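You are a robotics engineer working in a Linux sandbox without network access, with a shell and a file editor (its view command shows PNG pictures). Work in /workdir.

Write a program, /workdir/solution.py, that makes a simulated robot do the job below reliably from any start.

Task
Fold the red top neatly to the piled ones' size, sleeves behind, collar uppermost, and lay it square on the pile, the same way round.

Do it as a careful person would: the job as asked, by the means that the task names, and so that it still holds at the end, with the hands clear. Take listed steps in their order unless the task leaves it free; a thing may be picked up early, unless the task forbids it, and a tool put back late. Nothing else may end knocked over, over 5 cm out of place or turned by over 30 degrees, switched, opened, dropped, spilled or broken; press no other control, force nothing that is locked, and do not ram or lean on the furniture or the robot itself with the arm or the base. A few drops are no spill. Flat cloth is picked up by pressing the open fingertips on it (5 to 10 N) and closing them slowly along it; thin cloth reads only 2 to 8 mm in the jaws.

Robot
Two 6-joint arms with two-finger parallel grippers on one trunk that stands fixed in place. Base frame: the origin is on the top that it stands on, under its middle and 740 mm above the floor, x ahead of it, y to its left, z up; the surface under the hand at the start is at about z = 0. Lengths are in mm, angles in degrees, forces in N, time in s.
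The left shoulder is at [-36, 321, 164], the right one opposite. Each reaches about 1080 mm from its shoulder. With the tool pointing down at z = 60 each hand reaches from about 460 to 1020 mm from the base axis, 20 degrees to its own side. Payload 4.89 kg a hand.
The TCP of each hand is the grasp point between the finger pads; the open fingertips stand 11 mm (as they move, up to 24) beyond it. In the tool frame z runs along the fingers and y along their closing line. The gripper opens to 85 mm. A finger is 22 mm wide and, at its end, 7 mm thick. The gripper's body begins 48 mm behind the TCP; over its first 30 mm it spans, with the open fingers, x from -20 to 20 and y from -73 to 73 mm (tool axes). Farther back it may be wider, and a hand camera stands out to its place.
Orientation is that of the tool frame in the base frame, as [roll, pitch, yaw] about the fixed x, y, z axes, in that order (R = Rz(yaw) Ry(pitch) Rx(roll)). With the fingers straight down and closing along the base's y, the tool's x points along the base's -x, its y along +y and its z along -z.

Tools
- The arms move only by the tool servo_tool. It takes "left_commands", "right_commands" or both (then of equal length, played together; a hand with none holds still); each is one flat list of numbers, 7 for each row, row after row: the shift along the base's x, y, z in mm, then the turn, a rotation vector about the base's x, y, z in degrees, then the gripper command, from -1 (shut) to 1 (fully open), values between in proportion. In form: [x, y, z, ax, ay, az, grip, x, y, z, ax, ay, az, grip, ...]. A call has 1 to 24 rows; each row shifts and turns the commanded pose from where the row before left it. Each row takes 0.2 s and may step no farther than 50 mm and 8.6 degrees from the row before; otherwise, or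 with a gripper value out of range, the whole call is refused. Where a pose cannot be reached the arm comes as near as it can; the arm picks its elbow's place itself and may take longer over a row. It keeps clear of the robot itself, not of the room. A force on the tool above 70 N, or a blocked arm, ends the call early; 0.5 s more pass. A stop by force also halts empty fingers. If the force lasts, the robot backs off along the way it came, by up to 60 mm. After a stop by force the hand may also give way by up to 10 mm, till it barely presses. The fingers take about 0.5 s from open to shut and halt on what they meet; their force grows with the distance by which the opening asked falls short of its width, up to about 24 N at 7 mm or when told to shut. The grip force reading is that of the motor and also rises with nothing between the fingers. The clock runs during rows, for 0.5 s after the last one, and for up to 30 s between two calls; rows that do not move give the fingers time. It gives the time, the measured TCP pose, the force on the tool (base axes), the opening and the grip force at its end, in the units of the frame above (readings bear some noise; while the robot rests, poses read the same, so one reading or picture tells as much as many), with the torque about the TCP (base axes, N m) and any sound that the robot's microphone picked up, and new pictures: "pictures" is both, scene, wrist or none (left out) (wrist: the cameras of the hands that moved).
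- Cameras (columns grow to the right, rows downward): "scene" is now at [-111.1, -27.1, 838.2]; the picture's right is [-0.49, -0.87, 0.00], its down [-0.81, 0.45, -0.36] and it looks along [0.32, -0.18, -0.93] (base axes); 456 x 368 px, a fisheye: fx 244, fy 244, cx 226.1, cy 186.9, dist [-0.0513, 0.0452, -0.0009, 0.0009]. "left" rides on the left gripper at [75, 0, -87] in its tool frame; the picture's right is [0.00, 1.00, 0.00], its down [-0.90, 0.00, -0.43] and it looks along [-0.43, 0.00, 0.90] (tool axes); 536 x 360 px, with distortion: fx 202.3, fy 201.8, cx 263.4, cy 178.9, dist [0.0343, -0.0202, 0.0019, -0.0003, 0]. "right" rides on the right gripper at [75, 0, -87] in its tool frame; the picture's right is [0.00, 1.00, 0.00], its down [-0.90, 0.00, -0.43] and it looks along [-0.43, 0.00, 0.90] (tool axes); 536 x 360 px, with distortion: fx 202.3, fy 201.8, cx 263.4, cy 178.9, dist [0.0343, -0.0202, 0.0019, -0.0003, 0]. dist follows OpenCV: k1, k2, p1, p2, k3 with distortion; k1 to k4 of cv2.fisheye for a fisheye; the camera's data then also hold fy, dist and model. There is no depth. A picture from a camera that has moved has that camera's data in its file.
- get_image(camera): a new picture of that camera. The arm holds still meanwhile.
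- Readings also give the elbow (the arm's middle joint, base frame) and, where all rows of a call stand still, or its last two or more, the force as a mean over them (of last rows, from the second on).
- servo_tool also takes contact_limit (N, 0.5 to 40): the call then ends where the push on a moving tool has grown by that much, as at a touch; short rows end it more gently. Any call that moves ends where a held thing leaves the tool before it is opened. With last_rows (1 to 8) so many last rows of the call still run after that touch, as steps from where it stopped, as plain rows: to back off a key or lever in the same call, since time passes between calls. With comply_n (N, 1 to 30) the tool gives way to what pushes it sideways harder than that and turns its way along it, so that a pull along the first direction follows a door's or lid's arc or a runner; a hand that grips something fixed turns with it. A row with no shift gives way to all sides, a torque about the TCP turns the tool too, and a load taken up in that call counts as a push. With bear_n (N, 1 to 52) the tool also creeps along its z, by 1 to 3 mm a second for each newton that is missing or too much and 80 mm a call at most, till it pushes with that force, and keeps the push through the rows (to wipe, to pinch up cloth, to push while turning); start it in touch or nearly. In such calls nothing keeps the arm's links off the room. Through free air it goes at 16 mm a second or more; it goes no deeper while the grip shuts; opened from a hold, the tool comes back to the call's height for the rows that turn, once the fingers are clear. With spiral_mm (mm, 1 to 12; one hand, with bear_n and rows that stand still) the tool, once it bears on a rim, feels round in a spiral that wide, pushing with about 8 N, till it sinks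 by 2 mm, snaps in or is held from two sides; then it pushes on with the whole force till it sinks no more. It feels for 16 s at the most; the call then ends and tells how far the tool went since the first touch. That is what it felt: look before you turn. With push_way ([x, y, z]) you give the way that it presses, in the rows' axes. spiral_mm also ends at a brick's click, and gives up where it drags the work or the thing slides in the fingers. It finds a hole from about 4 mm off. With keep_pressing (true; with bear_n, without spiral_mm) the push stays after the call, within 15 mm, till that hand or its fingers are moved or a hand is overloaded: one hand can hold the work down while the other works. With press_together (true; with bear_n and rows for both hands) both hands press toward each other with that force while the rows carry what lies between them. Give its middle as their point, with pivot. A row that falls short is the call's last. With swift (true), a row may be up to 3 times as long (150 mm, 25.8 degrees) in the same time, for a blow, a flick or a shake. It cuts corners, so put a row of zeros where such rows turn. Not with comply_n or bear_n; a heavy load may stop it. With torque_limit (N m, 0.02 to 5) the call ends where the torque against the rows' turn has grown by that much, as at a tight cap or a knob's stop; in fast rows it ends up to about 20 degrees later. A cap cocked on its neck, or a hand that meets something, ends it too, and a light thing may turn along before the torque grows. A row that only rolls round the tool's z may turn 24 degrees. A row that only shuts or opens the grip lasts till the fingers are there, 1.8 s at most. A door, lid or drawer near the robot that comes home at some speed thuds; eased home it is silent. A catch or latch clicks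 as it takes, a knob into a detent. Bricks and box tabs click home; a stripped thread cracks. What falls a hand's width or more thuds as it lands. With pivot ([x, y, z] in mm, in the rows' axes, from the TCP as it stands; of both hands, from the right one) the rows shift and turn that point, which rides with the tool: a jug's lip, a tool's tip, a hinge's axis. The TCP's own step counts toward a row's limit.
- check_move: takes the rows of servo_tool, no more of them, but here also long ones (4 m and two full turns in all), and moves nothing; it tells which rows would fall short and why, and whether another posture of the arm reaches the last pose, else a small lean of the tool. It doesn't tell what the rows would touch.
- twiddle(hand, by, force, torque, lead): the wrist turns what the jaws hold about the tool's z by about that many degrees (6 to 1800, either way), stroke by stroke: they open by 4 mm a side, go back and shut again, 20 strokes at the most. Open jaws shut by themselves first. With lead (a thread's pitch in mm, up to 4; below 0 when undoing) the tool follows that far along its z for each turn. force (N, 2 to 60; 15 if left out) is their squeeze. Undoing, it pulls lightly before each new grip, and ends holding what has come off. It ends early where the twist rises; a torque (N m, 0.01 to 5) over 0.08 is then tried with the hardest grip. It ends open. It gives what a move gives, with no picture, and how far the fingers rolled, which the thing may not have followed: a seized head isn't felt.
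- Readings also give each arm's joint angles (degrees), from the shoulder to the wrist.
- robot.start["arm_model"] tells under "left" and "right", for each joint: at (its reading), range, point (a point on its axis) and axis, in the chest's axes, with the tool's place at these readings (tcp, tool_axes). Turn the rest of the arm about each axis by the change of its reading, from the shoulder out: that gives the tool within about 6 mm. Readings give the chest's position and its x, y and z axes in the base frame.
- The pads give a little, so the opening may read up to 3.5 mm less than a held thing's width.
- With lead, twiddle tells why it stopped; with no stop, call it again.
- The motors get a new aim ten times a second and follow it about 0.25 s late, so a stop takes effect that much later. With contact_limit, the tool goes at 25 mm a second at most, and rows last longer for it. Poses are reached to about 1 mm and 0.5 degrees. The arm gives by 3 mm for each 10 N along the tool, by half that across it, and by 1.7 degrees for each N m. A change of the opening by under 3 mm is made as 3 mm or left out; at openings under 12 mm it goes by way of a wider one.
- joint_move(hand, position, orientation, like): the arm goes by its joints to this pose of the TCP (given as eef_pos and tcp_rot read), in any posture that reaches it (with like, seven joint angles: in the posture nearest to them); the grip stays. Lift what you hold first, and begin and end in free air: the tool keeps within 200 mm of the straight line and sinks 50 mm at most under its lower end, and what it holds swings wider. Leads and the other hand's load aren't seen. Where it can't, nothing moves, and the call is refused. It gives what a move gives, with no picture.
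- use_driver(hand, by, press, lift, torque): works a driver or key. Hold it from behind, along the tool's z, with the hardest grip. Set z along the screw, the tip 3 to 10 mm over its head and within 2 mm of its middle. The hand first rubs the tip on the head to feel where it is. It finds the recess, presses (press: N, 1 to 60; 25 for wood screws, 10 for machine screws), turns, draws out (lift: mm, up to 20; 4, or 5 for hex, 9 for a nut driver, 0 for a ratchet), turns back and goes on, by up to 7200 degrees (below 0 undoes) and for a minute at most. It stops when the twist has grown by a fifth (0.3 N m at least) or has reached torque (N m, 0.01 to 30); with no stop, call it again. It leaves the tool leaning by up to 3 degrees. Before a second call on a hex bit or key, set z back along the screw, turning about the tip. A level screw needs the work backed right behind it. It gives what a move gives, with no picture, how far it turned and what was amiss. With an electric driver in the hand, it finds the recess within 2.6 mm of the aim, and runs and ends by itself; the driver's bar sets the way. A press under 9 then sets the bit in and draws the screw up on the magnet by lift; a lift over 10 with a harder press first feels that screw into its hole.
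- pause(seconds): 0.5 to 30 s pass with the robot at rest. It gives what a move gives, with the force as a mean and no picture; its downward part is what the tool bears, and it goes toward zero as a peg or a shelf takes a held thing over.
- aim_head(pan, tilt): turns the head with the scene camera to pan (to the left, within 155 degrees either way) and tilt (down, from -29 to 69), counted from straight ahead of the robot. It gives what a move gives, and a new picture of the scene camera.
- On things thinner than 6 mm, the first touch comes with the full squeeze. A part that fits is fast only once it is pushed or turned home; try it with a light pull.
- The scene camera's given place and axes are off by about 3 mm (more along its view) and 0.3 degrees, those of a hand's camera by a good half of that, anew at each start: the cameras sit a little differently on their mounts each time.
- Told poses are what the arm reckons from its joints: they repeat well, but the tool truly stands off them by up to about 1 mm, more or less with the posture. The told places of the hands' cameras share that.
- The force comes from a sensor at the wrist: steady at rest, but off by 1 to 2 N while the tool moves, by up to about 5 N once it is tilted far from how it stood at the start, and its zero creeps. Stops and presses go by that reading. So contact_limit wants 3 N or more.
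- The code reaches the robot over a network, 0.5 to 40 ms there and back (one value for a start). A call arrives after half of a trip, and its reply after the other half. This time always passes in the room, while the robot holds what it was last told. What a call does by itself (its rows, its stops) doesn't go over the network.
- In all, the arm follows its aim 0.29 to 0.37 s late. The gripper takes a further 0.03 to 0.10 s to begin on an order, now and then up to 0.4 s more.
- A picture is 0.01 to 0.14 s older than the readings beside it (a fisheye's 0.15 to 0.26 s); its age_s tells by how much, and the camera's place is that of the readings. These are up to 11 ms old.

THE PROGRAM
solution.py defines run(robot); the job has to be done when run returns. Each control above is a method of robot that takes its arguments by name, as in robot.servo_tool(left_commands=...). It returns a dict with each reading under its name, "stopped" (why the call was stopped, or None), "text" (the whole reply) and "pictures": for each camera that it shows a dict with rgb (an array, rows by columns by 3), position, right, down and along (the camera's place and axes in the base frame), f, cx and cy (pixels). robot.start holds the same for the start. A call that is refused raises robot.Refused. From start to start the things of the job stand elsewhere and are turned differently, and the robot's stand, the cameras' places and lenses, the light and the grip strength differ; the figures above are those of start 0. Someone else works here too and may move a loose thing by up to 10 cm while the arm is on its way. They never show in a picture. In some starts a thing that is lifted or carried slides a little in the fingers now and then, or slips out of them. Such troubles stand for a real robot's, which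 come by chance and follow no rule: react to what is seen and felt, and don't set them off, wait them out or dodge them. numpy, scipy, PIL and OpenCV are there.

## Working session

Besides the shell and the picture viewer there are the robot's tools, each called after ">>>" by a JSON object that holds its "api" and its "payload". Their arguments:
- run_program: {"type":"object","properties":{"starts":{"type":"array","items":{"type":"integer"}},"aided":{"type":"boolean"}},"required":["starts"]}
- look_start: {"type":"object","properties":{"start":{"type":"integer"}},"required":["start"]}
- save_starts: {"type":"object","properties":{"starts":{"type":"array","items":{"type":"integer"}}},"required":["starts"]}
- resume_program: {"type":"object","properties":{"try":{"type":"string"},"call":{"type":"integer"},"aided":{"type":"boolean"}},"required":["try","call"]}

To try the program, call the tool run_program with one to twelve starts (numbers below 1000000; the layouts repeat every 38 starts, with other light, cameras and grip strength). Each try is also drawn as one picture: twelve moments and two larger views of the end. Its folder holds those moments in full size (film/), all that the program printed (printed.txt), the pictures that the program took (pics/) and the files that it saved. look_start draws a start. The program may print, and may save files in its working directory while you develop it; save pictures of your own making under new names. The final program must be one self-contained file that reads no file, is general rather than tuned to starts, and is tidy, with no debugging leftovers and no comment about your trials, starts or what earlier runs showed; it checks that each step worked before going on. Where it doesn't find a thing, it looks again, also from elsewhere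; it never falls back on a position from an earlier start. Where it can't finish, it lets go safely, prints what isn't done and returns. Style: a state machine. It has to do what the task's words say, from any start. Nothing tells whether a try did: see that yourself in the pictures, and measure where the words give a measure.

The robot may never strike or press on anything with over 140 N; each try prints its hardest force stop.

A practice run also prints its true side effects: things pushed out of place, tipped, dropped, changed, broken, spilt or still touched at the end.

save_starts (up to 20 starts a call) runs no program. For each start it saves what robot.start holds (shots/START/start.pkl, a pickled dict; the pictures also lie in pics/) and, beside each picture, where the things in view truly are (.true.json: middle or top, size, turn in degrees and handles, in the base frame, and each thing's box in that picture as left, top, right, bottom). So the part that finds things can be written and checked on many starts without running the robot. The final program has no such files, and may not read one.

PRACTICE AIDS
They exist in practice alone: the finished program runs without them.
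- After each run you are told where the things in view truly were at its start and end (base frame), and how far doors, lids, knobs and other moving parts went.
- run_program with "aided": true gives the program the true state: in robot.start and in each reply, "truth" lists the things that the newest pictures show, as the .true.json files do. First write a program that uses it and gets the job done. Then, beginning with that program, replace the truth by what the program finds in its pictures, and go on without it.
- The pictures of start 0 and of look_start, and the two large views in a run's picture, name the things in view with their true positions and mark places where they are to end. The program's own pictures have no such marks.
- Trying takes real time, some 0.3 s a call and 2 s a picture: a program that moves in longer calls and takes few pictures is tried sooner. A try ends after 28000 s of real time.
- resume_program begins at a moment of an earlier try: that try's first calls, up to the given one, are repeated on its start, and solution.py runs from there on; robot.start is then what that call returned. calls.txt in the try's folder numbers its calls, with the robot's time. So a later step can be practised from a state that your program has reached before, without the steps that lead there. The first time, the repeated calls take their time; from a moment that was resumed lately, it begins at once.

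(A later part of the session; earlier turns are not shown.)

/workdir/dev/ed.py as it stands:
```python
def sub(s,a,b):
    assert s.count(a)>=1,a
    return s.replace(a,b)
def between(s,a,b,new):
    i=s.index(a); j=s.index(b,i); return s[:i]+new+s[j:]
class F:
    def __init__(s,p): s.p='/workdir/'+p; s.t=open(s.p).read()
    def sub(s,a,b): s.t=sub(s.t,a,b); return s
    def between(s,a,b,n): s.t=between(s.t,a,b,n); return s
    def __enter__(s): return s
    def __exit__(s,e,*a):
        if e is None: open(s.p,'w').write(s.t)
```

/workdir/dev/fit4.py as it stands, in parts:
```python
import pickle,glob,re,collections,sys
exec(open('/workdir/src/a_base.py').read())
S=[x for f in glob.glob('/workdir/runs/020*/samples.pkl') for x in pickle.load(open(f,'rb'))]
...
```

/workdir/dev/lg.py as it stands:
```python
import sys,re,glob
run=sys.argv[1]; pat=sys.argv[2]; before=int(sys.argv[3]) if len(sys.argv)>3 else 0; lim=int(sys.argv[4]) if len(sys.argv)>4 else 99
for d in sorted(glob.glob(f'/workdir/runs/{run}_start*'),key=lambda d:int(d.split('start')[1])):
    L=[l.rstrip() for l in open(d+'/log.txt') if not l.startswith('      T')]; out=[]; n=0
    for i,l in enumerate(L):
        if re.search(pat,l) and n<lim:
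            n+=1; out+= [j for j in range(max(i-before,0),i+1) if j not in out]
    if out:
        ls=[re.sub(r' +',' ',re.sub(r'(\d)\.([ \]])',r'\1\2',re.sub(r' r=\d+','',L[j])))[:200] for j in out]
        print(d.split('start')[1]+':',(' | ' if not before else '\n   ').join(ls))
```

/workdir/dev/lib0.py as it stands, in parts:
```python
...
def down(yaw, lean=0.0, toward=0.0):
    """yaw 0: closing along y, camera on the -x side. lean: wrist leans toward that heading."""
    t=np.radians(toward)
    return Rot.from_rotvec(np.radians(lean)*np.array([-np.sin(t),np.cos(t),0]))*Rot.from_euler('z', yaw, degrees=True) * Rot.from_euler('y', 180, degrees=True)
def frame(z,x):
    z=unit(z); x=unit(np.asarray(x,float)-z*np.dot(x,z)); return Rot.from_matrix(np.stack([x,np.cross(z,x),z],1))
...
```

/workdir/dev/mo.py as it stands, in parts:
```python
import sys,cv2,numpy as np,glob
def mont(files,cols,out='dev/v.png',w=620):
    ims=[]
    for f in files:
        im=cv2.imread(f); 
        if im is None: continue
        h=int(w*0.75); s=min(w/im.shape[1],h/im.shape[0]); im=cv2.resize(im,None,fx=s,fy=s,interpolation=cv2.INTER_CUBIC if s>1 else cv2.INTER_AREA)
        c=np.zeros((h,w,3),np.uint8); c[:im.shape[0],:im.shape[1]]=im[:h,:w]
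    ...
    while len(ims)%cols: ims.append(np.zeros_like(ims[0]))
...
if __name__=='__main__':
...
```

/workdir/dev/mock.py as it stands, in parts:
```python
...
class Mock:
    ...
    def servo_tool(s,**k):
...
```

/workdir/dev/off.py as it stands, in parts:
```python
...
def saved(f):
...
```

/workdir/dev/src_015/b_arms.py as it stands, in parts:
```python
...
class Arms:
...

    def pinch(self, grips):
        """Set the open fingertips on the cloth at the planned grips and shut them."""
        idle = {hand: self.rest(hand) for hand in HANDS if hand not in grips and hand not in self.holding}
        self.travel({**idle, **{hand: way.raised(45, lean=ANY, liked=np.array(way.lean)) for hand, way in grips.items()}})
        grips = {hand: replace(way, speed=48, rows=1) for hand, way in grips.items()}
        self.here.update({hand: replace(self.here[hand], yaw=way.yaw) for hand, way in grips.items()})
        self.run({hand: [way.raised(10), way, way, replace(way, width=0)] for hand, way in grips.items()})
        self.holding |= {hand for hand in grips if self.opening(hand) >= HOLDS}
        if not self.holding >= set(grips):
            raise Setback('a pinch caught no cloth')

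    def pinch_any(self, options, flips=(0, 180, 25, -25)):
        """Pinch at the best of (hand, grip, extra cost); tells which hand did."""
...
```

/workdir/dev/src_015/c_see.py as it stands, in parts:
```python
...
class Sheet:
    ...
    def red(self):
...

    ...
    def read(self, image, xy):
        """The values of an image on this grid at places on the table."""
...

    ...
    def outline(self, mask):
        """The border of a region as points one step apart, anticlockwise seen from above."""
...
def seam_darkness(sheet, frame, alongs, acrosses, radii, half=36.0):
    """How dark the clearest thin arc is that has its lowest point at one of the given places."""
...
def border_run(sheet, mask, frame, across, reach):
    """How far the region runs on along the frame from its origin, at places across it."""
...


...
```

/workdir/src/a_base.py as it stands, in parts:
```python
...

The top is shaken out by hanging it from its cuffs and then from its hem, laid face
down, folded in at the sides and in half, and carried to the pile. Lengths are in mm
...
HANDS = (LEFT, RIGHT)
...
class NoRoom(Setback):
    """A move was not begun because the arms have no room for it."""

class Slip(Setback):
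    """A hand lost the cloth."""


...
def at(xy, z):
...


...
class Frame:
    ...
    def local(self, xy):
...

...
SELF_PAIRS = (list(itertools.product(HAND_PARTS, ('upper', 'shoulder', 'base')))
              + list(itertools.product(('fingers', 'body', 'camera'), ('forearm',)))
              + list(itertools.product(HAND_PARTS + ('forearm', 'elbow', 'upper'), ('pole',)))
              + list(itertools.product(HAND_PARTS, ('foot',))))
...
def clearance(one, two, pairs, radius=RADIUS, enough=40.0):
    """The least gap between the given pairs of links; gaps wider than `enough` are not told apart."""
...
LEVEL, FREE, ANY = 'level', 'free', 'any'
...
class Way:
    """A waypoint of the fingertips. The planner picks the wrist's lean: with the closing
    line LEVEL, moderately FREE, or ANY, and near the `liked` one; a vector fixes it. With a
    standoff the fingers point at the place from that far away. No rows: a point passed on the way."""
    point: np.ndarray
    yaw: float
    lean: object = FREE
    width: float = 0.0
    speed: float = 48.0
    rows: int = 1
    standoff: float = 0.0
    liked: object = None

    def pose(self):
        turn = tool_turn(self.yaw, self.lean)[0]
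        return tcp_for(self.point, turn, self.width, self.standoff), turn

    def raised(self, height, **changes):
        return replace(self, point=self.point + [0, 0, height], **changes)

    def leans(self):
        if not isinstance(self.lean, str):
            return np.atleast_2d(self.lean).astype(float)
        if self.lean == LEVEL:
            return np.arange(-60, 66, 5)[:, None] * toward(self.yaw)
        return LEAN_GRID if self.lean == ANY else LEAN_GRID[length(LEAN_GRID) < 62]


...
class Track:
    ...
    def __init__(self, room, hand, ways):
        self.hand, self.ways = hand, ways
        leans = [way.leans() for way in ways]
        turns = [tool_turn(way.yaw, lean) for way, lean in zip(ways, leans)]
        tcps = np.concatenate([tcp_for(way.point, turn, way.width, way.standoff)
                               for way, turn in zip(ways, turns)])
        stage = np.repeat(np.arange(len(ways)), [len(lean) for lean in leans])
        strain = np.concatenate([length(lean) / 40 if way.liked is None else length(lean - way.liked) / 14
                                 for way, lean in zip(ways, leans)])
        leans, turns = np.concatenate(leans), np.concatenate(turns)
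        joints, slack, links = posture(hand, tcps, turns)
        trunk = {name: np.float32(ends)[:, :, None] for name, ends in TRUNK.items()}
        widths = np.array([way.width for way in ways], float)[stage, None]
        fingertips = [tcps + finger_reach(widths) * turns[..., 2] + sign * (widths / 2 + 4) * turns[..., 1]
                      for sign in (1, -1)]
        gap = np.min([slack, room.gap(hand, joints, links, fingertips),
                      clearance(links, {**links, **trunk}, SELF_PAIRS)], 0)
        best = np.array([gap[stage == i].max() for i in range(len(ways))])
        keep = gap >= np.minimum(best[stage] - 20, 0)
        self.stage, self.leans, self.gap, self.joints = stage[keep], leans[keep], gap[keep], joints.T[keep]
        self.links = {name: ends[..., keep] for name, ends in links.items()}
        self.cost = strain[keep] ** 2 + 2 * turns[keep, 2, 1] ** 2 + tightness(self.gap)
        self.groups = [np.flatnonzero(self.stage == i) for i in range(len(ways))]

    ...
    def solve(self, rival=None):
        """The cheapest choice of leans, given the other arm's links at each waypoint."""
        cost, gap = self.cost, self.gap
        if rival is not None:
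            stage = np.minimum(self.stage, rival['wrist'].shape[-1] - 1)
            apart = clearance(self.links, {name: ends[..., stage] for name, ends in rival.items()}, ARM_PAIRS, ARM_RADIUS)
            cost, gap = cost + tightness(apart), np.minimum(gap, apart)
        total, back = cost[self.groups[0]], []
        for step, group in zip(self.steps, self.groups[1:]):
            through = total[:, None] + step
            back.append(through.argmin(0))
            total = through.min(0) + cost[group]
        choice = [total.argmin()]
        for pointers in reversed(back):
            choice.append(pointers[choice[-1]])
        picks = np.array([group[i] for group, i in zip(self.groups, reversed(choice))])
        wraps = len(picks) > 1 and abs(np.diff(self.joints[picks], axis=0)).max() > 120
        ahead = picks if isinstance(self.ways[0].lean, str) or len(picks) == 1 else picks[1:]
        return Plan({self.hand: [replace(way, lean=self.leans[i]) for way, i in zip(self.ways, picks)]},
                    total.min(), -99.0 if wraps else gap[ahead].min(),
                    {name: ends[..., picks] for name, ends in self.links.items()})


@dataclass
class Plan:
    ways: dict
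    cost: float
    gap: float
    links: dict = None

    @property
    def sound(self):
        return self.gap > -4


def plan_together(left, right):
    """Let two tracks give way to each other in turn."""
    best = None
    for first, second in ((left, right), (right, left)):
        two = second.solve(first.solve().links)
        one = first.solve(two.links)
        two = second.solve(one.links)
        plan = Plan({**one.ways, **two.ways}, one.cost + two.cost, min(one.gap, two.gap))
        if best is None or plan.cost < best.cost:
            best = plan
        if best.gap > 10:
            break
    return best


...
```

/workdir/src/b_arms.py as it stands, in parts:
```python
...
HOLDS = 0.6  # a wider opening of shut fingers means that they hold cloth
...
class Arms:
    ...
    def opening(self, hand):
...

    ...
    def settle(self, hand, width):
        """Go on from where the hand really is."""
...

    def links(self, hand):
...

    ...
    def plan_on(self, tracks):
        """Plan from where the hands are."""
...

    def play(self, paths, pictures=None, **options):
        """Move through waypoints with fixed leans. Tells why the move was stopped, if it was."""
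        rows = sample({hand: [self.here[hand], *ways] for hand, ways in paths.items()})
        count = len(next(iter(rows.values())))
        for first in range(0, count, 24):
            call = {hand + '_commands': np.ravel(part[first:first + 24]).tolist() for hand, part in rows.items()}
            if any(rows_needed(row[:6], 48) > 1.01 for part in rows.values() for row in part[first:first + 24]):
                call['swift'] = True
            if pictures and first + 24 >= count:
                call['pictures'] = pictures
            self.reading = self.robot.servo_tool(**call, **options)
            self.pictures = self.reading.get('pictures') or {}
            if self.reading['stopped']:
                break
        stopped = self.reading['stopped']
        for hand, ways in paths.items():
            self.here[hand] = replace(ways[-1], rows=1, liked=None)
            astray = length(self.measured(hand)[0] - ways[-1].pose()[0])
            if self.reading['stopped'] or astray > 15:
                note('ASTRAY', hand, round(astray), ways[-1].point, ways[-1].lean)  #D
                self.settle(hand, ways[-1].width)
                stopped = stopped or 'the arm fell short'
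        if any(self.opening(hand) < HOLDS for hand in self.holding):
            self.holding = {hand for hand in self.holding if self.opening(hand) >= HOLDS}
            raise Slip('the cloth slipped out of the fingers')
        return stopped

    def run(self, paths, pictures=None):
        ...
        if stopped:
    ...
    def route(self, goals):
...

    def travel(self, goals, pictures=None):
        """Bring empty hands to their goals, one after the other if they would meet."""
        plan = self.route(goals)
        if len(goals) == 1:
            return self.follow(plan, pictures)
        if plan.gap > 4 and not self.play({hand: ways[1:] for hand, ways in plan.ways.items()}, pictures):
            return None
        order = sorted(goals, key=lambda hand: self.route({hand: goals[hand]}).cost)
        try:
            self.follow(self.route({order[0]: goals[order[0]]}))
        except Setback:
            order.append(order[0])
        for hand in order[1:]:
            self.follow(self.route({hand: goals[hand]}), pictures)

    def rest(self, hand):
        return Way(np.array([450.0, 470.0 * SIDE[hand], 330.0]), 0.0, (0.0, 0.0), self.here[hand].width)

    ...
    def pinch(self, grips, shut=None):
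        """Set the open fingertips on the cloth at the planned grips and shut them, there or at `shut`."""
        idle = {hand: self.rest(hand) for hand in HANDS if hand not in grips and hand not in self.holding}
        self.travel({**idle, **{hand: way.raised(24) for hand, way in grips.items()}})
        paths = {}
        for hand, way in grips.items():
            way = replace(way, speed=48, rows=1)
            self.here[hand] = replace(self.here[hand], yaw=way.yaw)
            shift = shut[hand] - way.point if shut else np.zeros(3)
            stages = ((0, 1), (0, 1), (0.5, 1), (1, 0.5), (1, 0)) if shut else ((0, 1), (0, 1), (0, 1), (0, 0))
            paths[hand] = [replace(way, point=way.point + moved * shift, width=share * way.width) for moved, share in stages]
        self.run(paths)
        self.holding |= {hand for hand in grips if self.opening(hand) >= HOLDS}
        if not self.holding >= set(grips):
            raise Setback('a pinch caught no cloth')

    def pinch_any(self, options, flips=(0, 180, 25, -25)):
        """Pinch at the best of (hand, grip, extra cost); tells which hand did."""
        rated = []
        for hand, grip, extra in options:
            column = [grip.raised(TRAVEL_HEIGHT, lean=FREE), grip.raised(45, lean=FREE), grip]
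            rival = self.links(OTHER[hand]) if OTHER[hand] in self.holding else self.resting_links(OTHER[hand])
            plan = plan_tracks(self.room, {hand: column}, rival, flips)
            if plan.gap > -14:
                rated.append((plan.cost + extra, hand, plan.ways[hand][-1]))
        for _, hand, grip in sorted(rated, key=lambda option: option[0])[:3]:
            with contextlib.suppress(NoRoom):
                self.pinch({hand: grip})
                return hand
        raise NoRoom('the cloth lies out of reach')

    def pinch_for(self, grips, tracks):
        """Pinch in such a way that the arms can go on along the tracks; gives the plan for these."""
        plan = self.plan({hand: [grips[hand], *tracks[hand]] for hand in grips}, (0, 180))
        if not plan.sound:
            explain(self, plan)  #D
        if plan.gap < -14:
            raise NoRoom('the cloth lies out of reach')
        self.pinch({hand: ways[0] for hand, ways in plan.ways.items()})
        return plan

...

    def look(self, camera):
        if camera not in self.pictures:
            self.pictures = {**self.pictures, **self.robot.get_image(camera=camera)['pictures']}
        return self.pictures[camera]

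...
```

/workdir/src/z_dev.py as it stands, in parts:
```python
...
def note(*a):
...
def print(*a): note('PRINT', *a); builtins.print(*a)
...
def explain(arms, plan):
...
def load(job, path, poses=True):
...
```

```bash
cd /workdir && rm -f dev/v.png; python3 dev/mo.py 3 560 runs/015_start13/pics/006_right.png runs/015_start13/pics/013_right.png runs/015_start2/pics/00[5-7]_right.png; grep -h -A3 'STATE clear_sh' runs/015_start{1,2,8,16,26}/log.txt | grep -v '^      T' | head -0; for s in 1 2 8 13 16 26; do grep -v '^      T' runs/015_start$s/log.txt | grep -A7 'STATE clear_sh' | grep 'servo4 \|servo3 ' | cut -c1-130 | sed "s/^/$s /"; done; python3 - <<'E'
import json
for n in (1,2,8,13,16,26):
    th={t['name']:t for t in json.load(open(f'/workdir/shots/{n}/pics/000_scene.true.json'))['things']}
    print(n,th.get('brush stand'))
E
grep -v '^      T' runs/015_start16/log.txt | sed -n 118,128p | cut -c1-250
```

```text
1 #3 servo3 t=6.2 r=8 [350. 764. 340.] w85.2 f[ 0. -0.  0.] [ 450. -470.  340.] w85.2 f[0. 0. 0.]
1 #5 servo4 t=11.6 r=17 [350. 764. 340.] w85.2 f[ 0. -0. -0.] [-69. 270.  57.] w11.1 f[ -3. -11.   8.]
1 #6 servo4 t=13.1 r=18 [350. 764. 340.] w85.2 f[-0. -0. -0.] [-91. 245.  56.] w11.1 f[ 9. 10.  0.]
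1 #7 servo4 t=14.6 r=20 [350. 764. 340.] w85.2 f[ 0. -0.  0.] [-95. 242. 180.] w33.9 f[ 2.  1. -1.]
2 #4 servo4 t=8.1 r=12 [349. 764. 340.] w85.1 f[ 0. -0.  0.] [-98. 304.  62.] w11.8 f[-8. -5. 18.]
2 #5 servo4 t=9.6 r=14 [349. 764. 340.] w85.1 f[ 0. -0.  1.] [-122.  284.   62.] w11.8 f[14. 13. 11.]
2 #6 servo4 t=11.0 r=16 [349. 764. 340.] w85.1 f[ 0. -0.  0.] [-130.  280.  180.] w33.8 f[-1.  1. -1.]
8 #3 servo3 t=6.6 r=8 [350. 765. 341.] w85.2 f[ 0. -0. -0.] [ 450. -470.  341.] w85.2 f[0. 1. 0.]
8 #5 servo4 t=11.3 r=16 [350. 765. 341.] w85.2 f[-0. -0. -0.] [-66. 268.  61.] w11.5 f[-8. -7. 18.]
8 #6 servo4 t=12.8 r=19 [350. 765. 341.] w85.2 f[-0. -0. -0.] [-86. 241.  59.] w11.5 f[ 8. 10.  8.]
8 #7 servo4 t=14.3 r=21 [350. 765. 341.] w85.2 f[-1. -1.  0.] [-91. 238. 180.] w34.0 f[-2. -1. -1.]
13 #3 servo3 t=7.2 r=9 [349. 764. 340.] w85.2 f[0. 0. 0.] [ 450. -469.  340.] w85.2 f[0. 0. 0.]
13 #5 servo4 t=11.8 r=16 [349. 764. 340.] w85.2 f[ 0. -0. -0.] [-100.  311.   62.] w25.7 f[-0.  0.  0.] stops so far: 1, the hardest 
13 #9 servo3 t=21.3 r=27 [349. 764. 340.] w85.2 f[ 0.  0. -0.] [ 450. -470.  351.] w49.7 f[ 0.  0. -0.]
13 #11 servo4 t=27.8 r=36 [349. 764. 340.] w85.2 f[ 1.  0. -0.] [-98. 316.  60.] w11.3 f[ -6. -16.  14.]
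13 #12 servo4 t=29.3 r=39 [349. 764. 340.] w85.2 f[ 0.  0. -0.] [-130.  298.   60.] w11.3 f[13. 10.  8.]
13 #13 servo4 t=31.7 r=41 [349. 764. 340.] w85.2 f[ 1.  0. -0.] [-138.  295.  180.] w34.1 f[-1. -0. -1.]
16 #4 servo4 t=8.3 r=12 [350. 765. 340.] w85.3 f[0. 0. 0.] [-95. 302.  55.] w11.6 f[ 1. -3. -2.]
16 #5 servo4 t=9.8 r=14 [349. 765. 340.] w85.3 f[0. 0. 0.] [-125.  280.   55.] w11.6 f[ 9.  1. -2.]
16 #6 servo4 t=11.3 r=16 [349. 765. 340.] w85.3 f[0. 0. 0.] [-129.  279.  180.] w34.5 f[ 0. -2. -2.]
26 #4 servo4 t=8.3 r=12 [349. 765. 341.] w85.1 f[-0. -1. -0.] [-102.  303.   56.] w11.2 f[-6. -6.  7.]
26 #5 servo4 t=9.8 r=13 [349. 765. 341.] w85.1 f[-0. -1.  0.] [-126.  285.   56.] w11.2 f[10.  7.  2.]
26 #6 servo4 t=11.3 r=15 [349. 765. 341.] w85.1 f[-0. -1.  0.] [-132.  283.  179.] w33.9 f[-1.  0.  1.]
1 None
2 None
8 None
13 None
16 None
26 None
#68 servo5 t=143.6 r=1497 [450. 470. 349.] w54.8 f[-0. -0.  0.] [310.  20. 314.] w85.3 f[-1. -1. -1.]
hem (([323.,  17.]), 180, 278, (0.9))
#69 servo5 t=146.2 r=1501 [311. 135.  68.] w41.5 f[0. 0. 1.] [313. -99.  71.] w42.0 f[ 0. -1.  0.]
#70 servo4 t=148.4 r=1519 [311. 134.  26.] w2.3 f[-2.  1.  6.] [314. -97.  27.] w3.5 f[-1.  0.  4.]
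#71 servo24 t=153.9 r=1567 [222.  90. 356.] w2.3 f[1. 0. 0.] [412. -55. 357.] w3.5 f[-0. -0. -1.]
#72 servo11 t=156.9 r=1594 [  45. -144.   45.] w2.3 f[ 0. -1. -1.] [ 237. -294.   48.] w3.5 f[ 1. -1. -0.]
  plan 85 0 -0.1 room right 3 5 [ 227. -297.   52.] [26.  6.] [   4.  -15.  142.  100.   85. -138.]
#73 servo4 t=158.5 r=1606 [  67. -119.  122.] w24.4 f[-1. -2. -1.] [ 262. -266.  122.] w24.4 f[-0. -2. -1.]
STATE read_face
#74 servo7 t=160.9 r=1622 [448. 469. 354.] w24.4 f[ 0. -0.  0.] [315. -42. 336.] w84.7 f[ 0. -1. -1.]
hem (([ 132., -152.]), 27, 232, (8.5))
```

View /workdir/dev/v.png

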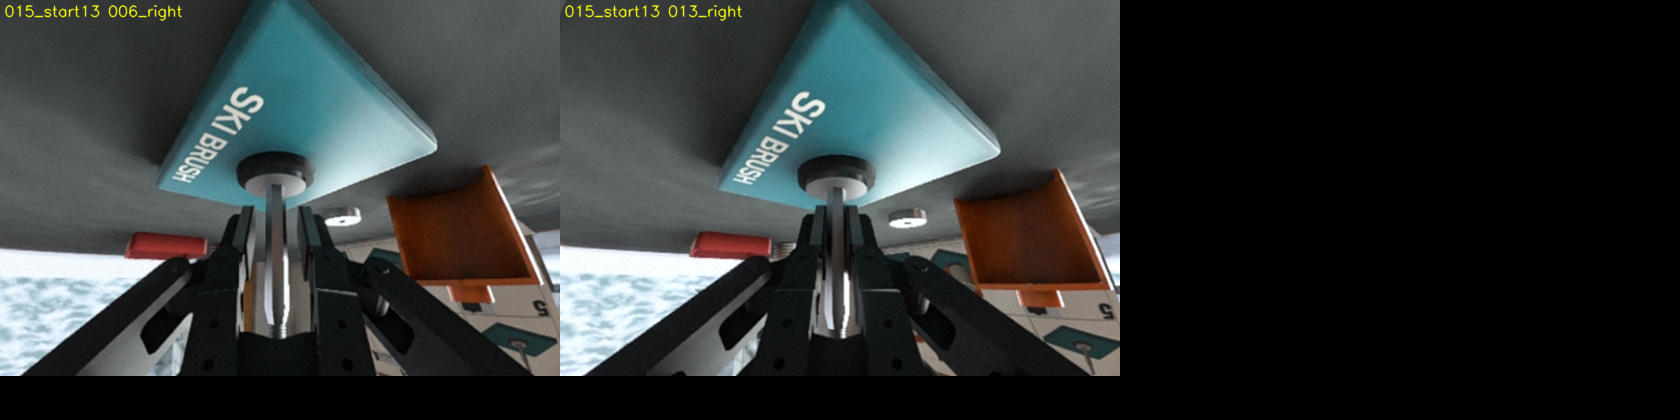

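```bash
cd /workdir && rm -f dev/v.png; python3 dev/lg.py 015 '^front|seam.*$' | cut -c1-400; python3 - <<'E'
import glob,cv2,numpy as np
ims=[]
for f in sorted(glob.glob('runs/0*/s*_neck.png')):
    im=cv2.imread(f)[45:175,60:240]; im=cv2.resize(im,None,fx=2.2,fy=2.2,interpolation=cv2.INTER_CUBIC); cv2.putText(im,f[5:-9],(2,12),0,.5,(0,255,255)); ims.append(im)
print(len(ims)); ims=ims[:12]
while len(ims)%4: ims.append(ims[0]*0)
cv2.imwrite('dev/v.png',np.vstack([np.hstack(ims[i:i+4]) for i in range(0,len(ims),4)]))
E
```

```text
1:  seam 7.9 18.0 -12 46 |  seam 6.1 24.0 12 58 |  seam 38.4 25.5 6 52 |  seam 4.9 36.0 6 46
2:  seam 4.1 22.5 -12 46 |  seam 3.6 21.0 -6 58 |  seam 36.7 27.0 6 46 |  seam 1.7 37.5 6 58 |  seam 29.0 -34.0 9 70 |  seam -2.8 -15.0 -9 80 | front 31.8 misfit 4.5 TRUE 1.0 |  seam 3.9 21.0 -12 46 |  seam 4.9 19.5 -9 46 |  seam 35.3 28.5 3 46 |  seam 5.3 36.0 6 58
3:  seam 5.5 19.5 -12 46 |  seam 5.0 21.0 -3 46 |  seam 36.5 28.5 6 46 |  seam 5.9 39.0 0 46 |  seam 14.5 -38.0 -9 70 |  seam 14.1 -16.0 -6 100 | front 0.4 misfit 6.5 TRUE 1.0 |  seam 1.9 19.5 -12 46 |  seam 7.5 22.5 0 58 |  seam 37.1 28.5 6 46 |  seam 4.4 36.0 6 58
8:  seam 6.7 19.5 -12 46 |  seam 2.7 21.0 -6 46 |  seam 39.4 28.5 6 46 |  seam 5.8 36.0 6 58 |  seam 29.9 -44.0 -3 70 |  seam 32.5 -21.0 -3 80 | front -2.6 misfit 4.6 TRUE 1.0 |  seam 4.8 19.5 -12 46 |  seam 2.2 21.0 -3 46 |  seam 36.9 28.5 6 46 |  seam 0.2 39.0 -3 46
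10:  seam 5.8 28.5 -9 52 |  seam -4.8 18.0 -12 58 |  seam -6.6 25.5 -9 58 |  seam 38.4 28.5 9 46
13:  seam 8.9 18.0 -12 46 |  seam 2.1 21.0 -3 46 |  seam 36.5 31.5 3 46 |  seam 3.4 36.0 3 58
14:  seam 8.4 33.0 3 58 |  seam 4.2 18.0 -12 46 |  seam -0.8 24.0 -6 46 |  seam 37.9 30.0 0 52
16:  seam 4.2 36.0 3 58 |  seam 7.4 18.0 -12 46 |  seam -1.2 31.5 -6 58 |  seam 37.5 30.0 3 52
21:  seam 39.6 25.5 6 46 |  seam 3.6 36.0 9 58 |  seam 5.4 24.0 -12 46 |  seam 1.0 30.0 -12 58 |  seam -14.1 -39.0 9 70 |  seam 32.3 -19.0 -6 100 | front -46.4 misfit 3.3 TRUE -1.0 |  seam 20.8 -39.0 3 52 |  seam 23.7 -22.0 0 130 | front -2.9 misfit 4.2 TRUE 1.0 |  seam 38.5 25.5 3 46 |  seam 3.1 36.0 9 58 |  seam 4.1 25.5 -12 46 |  seam -0.8 24.0 12 58
26:  seam 6.3 18.0 -12 46 |  seam 3.2 21.0 -6 52 |  seam 38.5 30.0 3 46 |  seam 1.1 36.0 3 58
29:  seam 1.5 19.5 -12 46 |  seam -0.4 21.0 -3 46 |  seam 37.8 30.0 6 46 |  seam 1.4 36.0 6 58
36:  seam 3.6 31.5 3 52 |  seam 8.0 18.0 -12 46 |  seam 2.1 34.5 -9 46 |  seam 37.6 28.5 0 46 |  seam 28.6 -37.0 -3 70 |  seam 8.5 -18.0 9 80 | front 20.2 misfit 1.7 TRUE 1.0
9
```

View /workdir/dev/v.png

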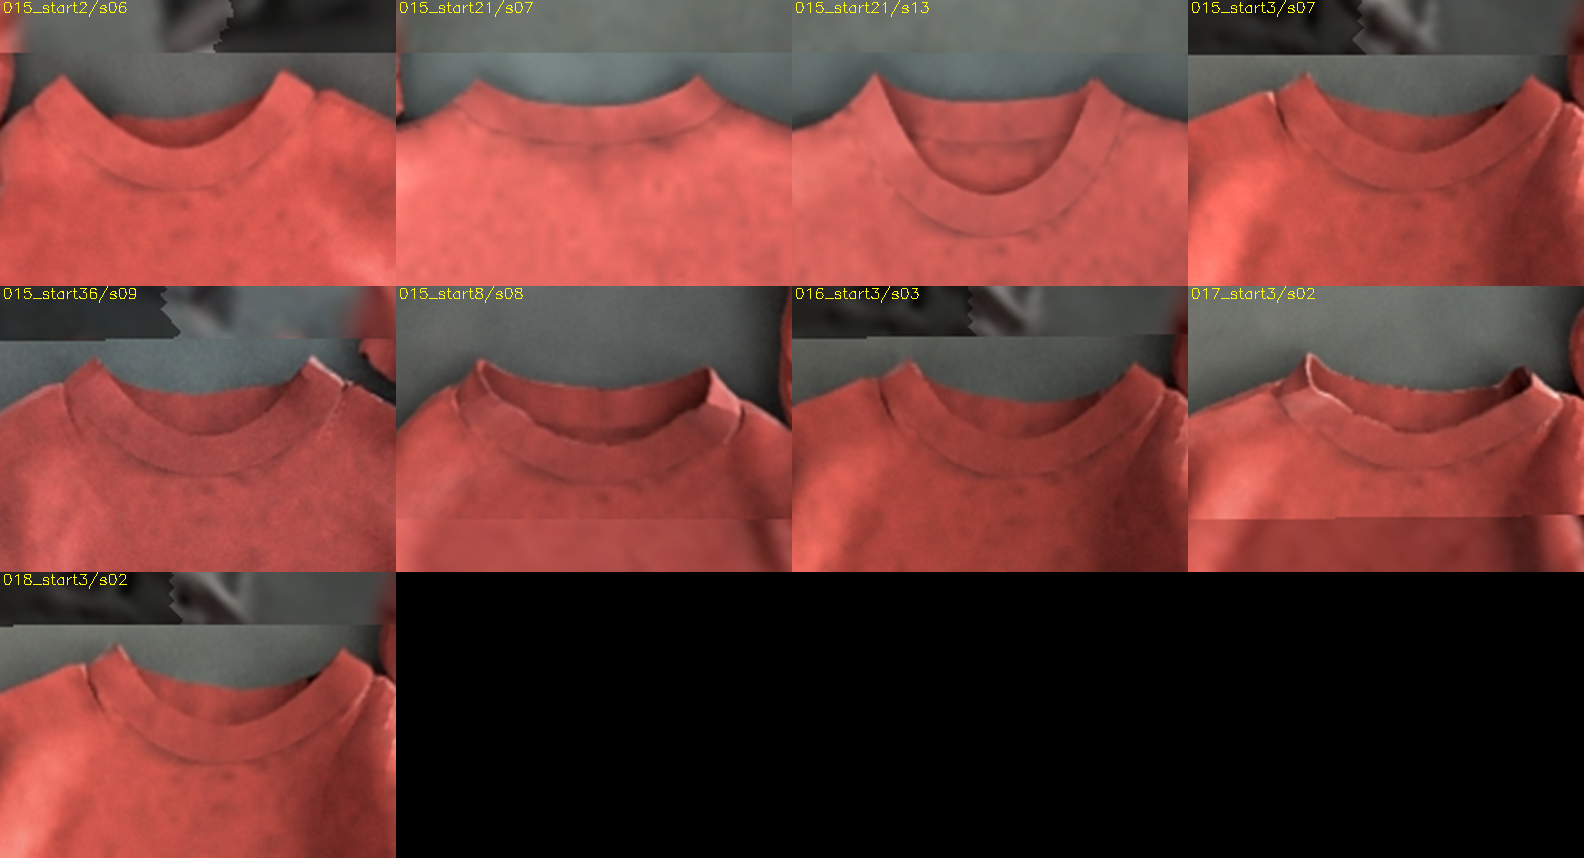

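```bash
cd /workdir && cp -r src dev/src_027 && cat dev/mock_more.py; python3 - <<'E'
import sys; sys.path.insert(0,'dev')
from ed import *
with F('src/a_base.py') as f:
    f.between('The top is shaken','"""\nimport','''The top is shaken out by hanging it from its cuffs and then from its hem, and laid
face down. Its sides and sleeves are folded in, its upper half is folded over the
lower, and it is carried to the pile by the fold. Lengths are in mm and angles in
degrees, in the base frame.
''')
    f.sub('''class Slip(Setback):''','''class Miss(Setback):
    """A pinch caught no cloth."""


class Slip(Setback):''')
    f.sub('''        gap = np.min([slack, room.gap(hand, joints, links, fingertips),
                      clearance(links, {**links, **trunk}, SELF_PAIRS)], 0)''','''        room_gap = room.gap(hand, joints, links, fingertips)
        gap = np.min([slack, room_gap, clearance(links, {**links, **trunk}, SELF_PAIRS)], 0)''')
    f.sub('''        self.links = {name: ends[..., keep] for name, ends in links.items()}
''','''        self.links, self.room_gap = {name: ends[..., keep] for name, ends in links.items()}, room_gap[keep]
''')
    f.sub('''-99.0 if wraps else gap[ahead].min(),
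''','''-99.0 if wraps else gap[ahead].min(), self.room_gap[ahead].min(),
''')
    f.sub('''class Plan:
    ways: dict
    cost: float
    gap: float
''','''class Plan:
    """Waypoints with their leans chosen; the least gap to anything, and to the room alone."""
    ways: dict
    cost: float
    gap: float
    room_gap: float
''')
    f.sub('''        return self.gap > -4
''','''        return self.gap > -4

    def part(self, first, last):
        return replace(self, ways={hand: ways[first:last] for hand, ways in self.ways.items()})
''')
    f.sub("one.cost + two.cost, min(one.gap, two.gap))","one.cost + two.cost, min(one.gap, two.gap),\n                    min(one.room_gap, two.room_gap))")
with F('src/b_arms.py') as f:
    f.sub('''            self.reading = self.robot.servo_tool(**call, **options)
''','''            try:
                self.reading = self.robot.servo_tool(**call)
            except self.robot.Refused as refusal:
                for hand in paths:
                    self.settle(hand, self.here[hand].width)
                return str(refusal)
''')
    f.sub("def play(self, paths, pictures=None, **options):","def play(self, paths, pictures=None):")
    f.between('    def travel(','    def rest(','''    def travel_alone(self, hand, goal, pictures=None):
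        """The robot keeps clear of itself, so a tight route is worth a try if it spares the room."""
        plan = self.route({hand: goal})
        explain(self, plan)  #D
        if plan.room_gap < -14 or plan.gap < -60 or self.play({hand: plan.ways[hand][1:]}, pictures):
            raise NoRoom(f'the {hand} hand finds no way')

    def travel(self, goals, pictures=None):
        """Bring empty hands to their goals, one after the other if they would meet."""
        order = list(goals)
        if len(goals) > 1:
            plan = self.route(goals)
            if plan.gap > 4 and not self.play({hand: ways[1:] for hand, ways in plan.ways.items()}, pictures):
                return
            order.sort(key=lambda hand: self.route({hand: goals[hand]}).cost)
            with contextlib.suppress(NoRoom):
                self.travel_alone(order[0], goals[order[0]])
                del order[0]
        for hand in reversed(order):
            self.travel_alone(hand, goals[hand], pictures)

''')
    f.between('        self.holding |= {hand for hand in grips','    def pinch_any','''        if min(self.opening(hand) for hand in grips) < HOLDS:
            self.release(grips)
            raise Miss('a pinch caught no cloth')
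        self.holding |= set(grips)

''')
    f.between('    def pinch_for(','    def look(','''    def pinch_for(self, tracks, shut=None):
        """Pinch at the start of the best of several pairs of tracks, given with an extra cost; gives its plan."""
        rated = []
        for pair, extra in tracks:
            plan = self.plan(pair, (0, 180))
            rated.append((plan.cost + extra, plan))
            if plan.gap > 4:
                break
        plan = min(rated, key=lambda option: option[0])[1]
        note('   plans', [(round(c), round(p.gap)) for c, p in rated])  #D
        if plan.gap < -14:
            explain(self, plan)  #D
            raise NoRoom('the cloth lies out of reach')
        self.pinch({hand: ways[0] for hand, ways in plan.ways.items()}, shut(plan) if shut else None)
        return plan

    def release(self, hands, width=30.0, steps=((0, 30), (0, 80)), way=(0, 0)):
        """Open a little and draw the fingers out by steps of so far along `way` and so far up."""
        self.holding -= set(hands)
        tracks = {}
        for hand in hands:
            opened = replace(self.here[hand], width=width, speed=48, liked=np.array(self.here[hand].lean))
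            tracks[hand] = [opened.raised(0.5), opened.raised(0.5)] + [
                replace(opened, point=opened.point + at(far * np.array(way), high), lean=ANY, rows=0, speed=25 + high / 2)
                for far, high in steps]
            tracks[hand][-1].liked = None
        self.run({hand: ways[1:] for hand, ways in self.plan_on(tracks).ways.items()})

''')
E
grep -n "shut" src/b_arms.py
```

```text
def _truth(name):
    return [t for t in json.load(open(f'/workdir/shots/{N}/pics/000_scene.true.json'))['things'] if name in t['name']]
def state():
    import inspect
    return [f.function for f in inspect.stack(0)]
def find_pile(sheet, near):
    t=_truth('blue')
    if not t: t=[dict(centre=[560,-300],yaw=118)]
    return Pile(Frame(np.array(t[0]['centre'][:2]), t[0]['yaw']+90), 195,195,PILE_HEIGHT), 1
_blue=Sheet.blue
_red=Sheet.red
def red(s):
    st=state()
    if 'take_heap' in st: return _red(s)
    if 'cuff_grip' in st or 'lay_on_pile' in st:
        l=JOB.body.local(s.xy)
        if 'lay_on_pile' in st: return (abs(l[...,1])<98)&(l[...,0]>0)&(l[...,0]<405)
        return (abs(l[...,1])<165)&(l[...,0]>0)&(l[...,0]<400)|(abs(abs(l[...,1])-130)<30)&(l[...,0]>300)&(l[...,0]<490)
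    if 'verify' in st: return JOB.room.pile.distance(s.xy)<0
    return np.ones(s.seen.shape,bool)
Sheet.red=red
_tip=find_tip
def find_tip(sh,m,away):
    if 'hand_over' not in state(): return _tip(sh,m,away)
    f=JOB.chosen['trail '+JOB.holder]; a=90 if JOB.passes==0 else 0
    return f.place(a+25),f.heading,f.place(a)
def find_hem(sh,m): return (JOB.lane() if 'read_face' in state() else JOB.hem_place()),283,0
def find_neck(sh,m,start): return JOB.lane().moved(415),0
def front_shows(sh,m,n): return FLIPS.pop() if FLIPS else -1
_spindle=find_spindle
def find_spindle(sh):
    p=_spindle(sh)
    if 'clear_shoulder' in state():
        a=p-ARM_BASE[:2]; p=ARM_BASE[:2]+a*231/length(a)
    return p
def snap(*a): pass
def servo_fix(f):
    def g(s,**k):
        r=f(s,**k)
        if 'clear_shoulder' in state() and r['right_width']<3: r['right_width']=10
        return r
    return g
Mock.servo_tool=servo_fix(Mock.servo_tool)
def find_hanging_body(*a): return 40,290,260
Job.watch_pile=lambda s:None
7:HOLDS = 0.6  # a wider opening of shut fingers means that they hold cloth
213:    def pinch(self, grips, shut=None):
214:        """Set the open fingertips on the cloth at the planned grips and shut them, there or at `shut`."""
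221:            shift = shut[hand] - way.point if shut else np.zeros(3)
222:            stages = ((0, 1), (0, 1), (0.5, 1), (1, 0.5), (1, 0)) if shut else ((0, 1), (0, 1), (0, 1), (0, 0))
245:    def pinch_for(self, tracks, shut=None):
258:        self.pinch({hand: ways[0] for hand, ways in plan.ways.items()}, shut(plan) if shut else None)
```

```bash
cd /workdir && python3 - <<'E'
import sys; sys.path.insert(0,'dev')
from ed import *
with F('src/a_base.py') as f:
    f.sub('''standoff the fingers point at the place from that far away. No rows: a point passed on the way."""''','''standoff the fingers point at the place from that far away. No rows: a point passed on the way.
    In a pinch the hand moves by `slide` as it shuts."""''')
    f.sub('''    liked: object = None
''','''    liked: object = None
    slide: object = (0.0, 0.0)
''')
with F('src/b_arms.py') as f:
    f.between('    def pinch(self','        self.run(paths)','''    def pinch(self, grips):
        """Set the open fingertips on the cloth at the planned grips and shut them."""
        idle = {hand: self.rest(hand) for hand in HANDS if hand not in grips and hand not in self.holding}
        self.travel({**idle, **{hand: way.raised(24) for hand, way in grips.items()}})
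        sliding = any(np.any(way.slide) for way in grips.values())
        stages = ((0, 1), (0, 1), (0.5, 1), (1, 0.5), (1, 0)) if sliding else ((0, 1), (0, 1), (0, 1), (0, 0))
        paths = {}
        for hand, way in grips.items():
            self.here[hand] = replace(self.here[hand], yaw=way.yaw)
            paths[hand] = [Way(way.point + moved * at(way.slide, 0), way.yaw, way.lean, share * way.width)
                           for moved, share in stages]
''')
    f.sub("def pinch_for(self, tracks, shut=None):","def pinch_for(self, options):")
    f.sub("for pair, extra in tracks:\n            plan = self.plan(pair, (0, 180))","for tracks, extra in options:\n            plan = self.plan(tracks, (0, 180))")
    f.sub(", shut(plan) if shut else None)",")")
with F('src/c_see.py') as f:
    f.sub('''def find_neck(''','''def side_edges(sheet, mask, frame, along):
    """How far the region reaches to the left and to the right, at places along the frame."""
    return np.array([border_run(sheet, mask, frame.moved(turn=90 * side), -side * along, 220) for side in (1, -1)])


def end_edge(sheet, mask, frame, start, across, way=1):
    """Where the region ends, going from `start` forward (1) or back (-1) along the frame."""
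    return start + way * border_run(sheet, mask, frame.moved(start, turn=90 - 90 * way), way * np.asarray(across), 220)


def find_neck(''')
    f.t=f.t[:f.t.index('def front_shows')]+'''def front_seam(sheet, mask, neck):
    """How clearly the deep seam shows that the collar has on the front alone."""
    bottom = np.median(end_edge(sheet, mask, neck, -70, np.arange(-12, 13, 3.0)))
    return seam_darkness(sheet, neck.moved(bottom), np.arange(-67, -28, 1.0), np.arange(-12, 13, 3), (42, 50, 60, 72))


def overhang(sheet, mask, frame, size):
    """How far the region sticks out of a rectangle."""
    return (abs(frame.local(sheet.outline(mask))) - np.array(size) / 2).max()
'''
E
cat > /tmp/f.py <<'E'
exec(open('/workdir/dev/off.py').read())
for f in sorted(glob.glob('/workdir/runs/0*/s*_neck.npz')):
    sh=saved(f); m=sh.red(); neck,mis=find_neck(sh,m,sh.frame.moved(-90)); print(f[14:],round(mis,1),end=' '); front_seam(sh,m,neck); print()
E
python3 /tmp/f.py
```

```text
015_start2/s06_neck.npz 4.5    seam 29.1 -34.0 9 72 
015_start21/s07_neck.npz 3.3    seam 1.0 -57.0 6 42 
015_start21/s13_neck.npz 4.2    seam 40.0 -39.0 0 42 
015_start3/s07_neck.npz 6.5    seam 29.9 -38.0 -12 72 
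015_start36/s09_neck.npz 1.7    seam 29.6 -37.0 -3 72 
015_start8/s08_neck.npz 4.6    seam 30.9 -44.0 -3 72 
016_start3/s03_neck.npz 6.3    seam 26.4 -38.0 -12 72 
017_start3/s02_neck.npz 6.3    seam 27.3 -39.0 -12 72 
018_start3/s02_neck.npz 6.3    seam 28.0 -38.0 -12 72 
```

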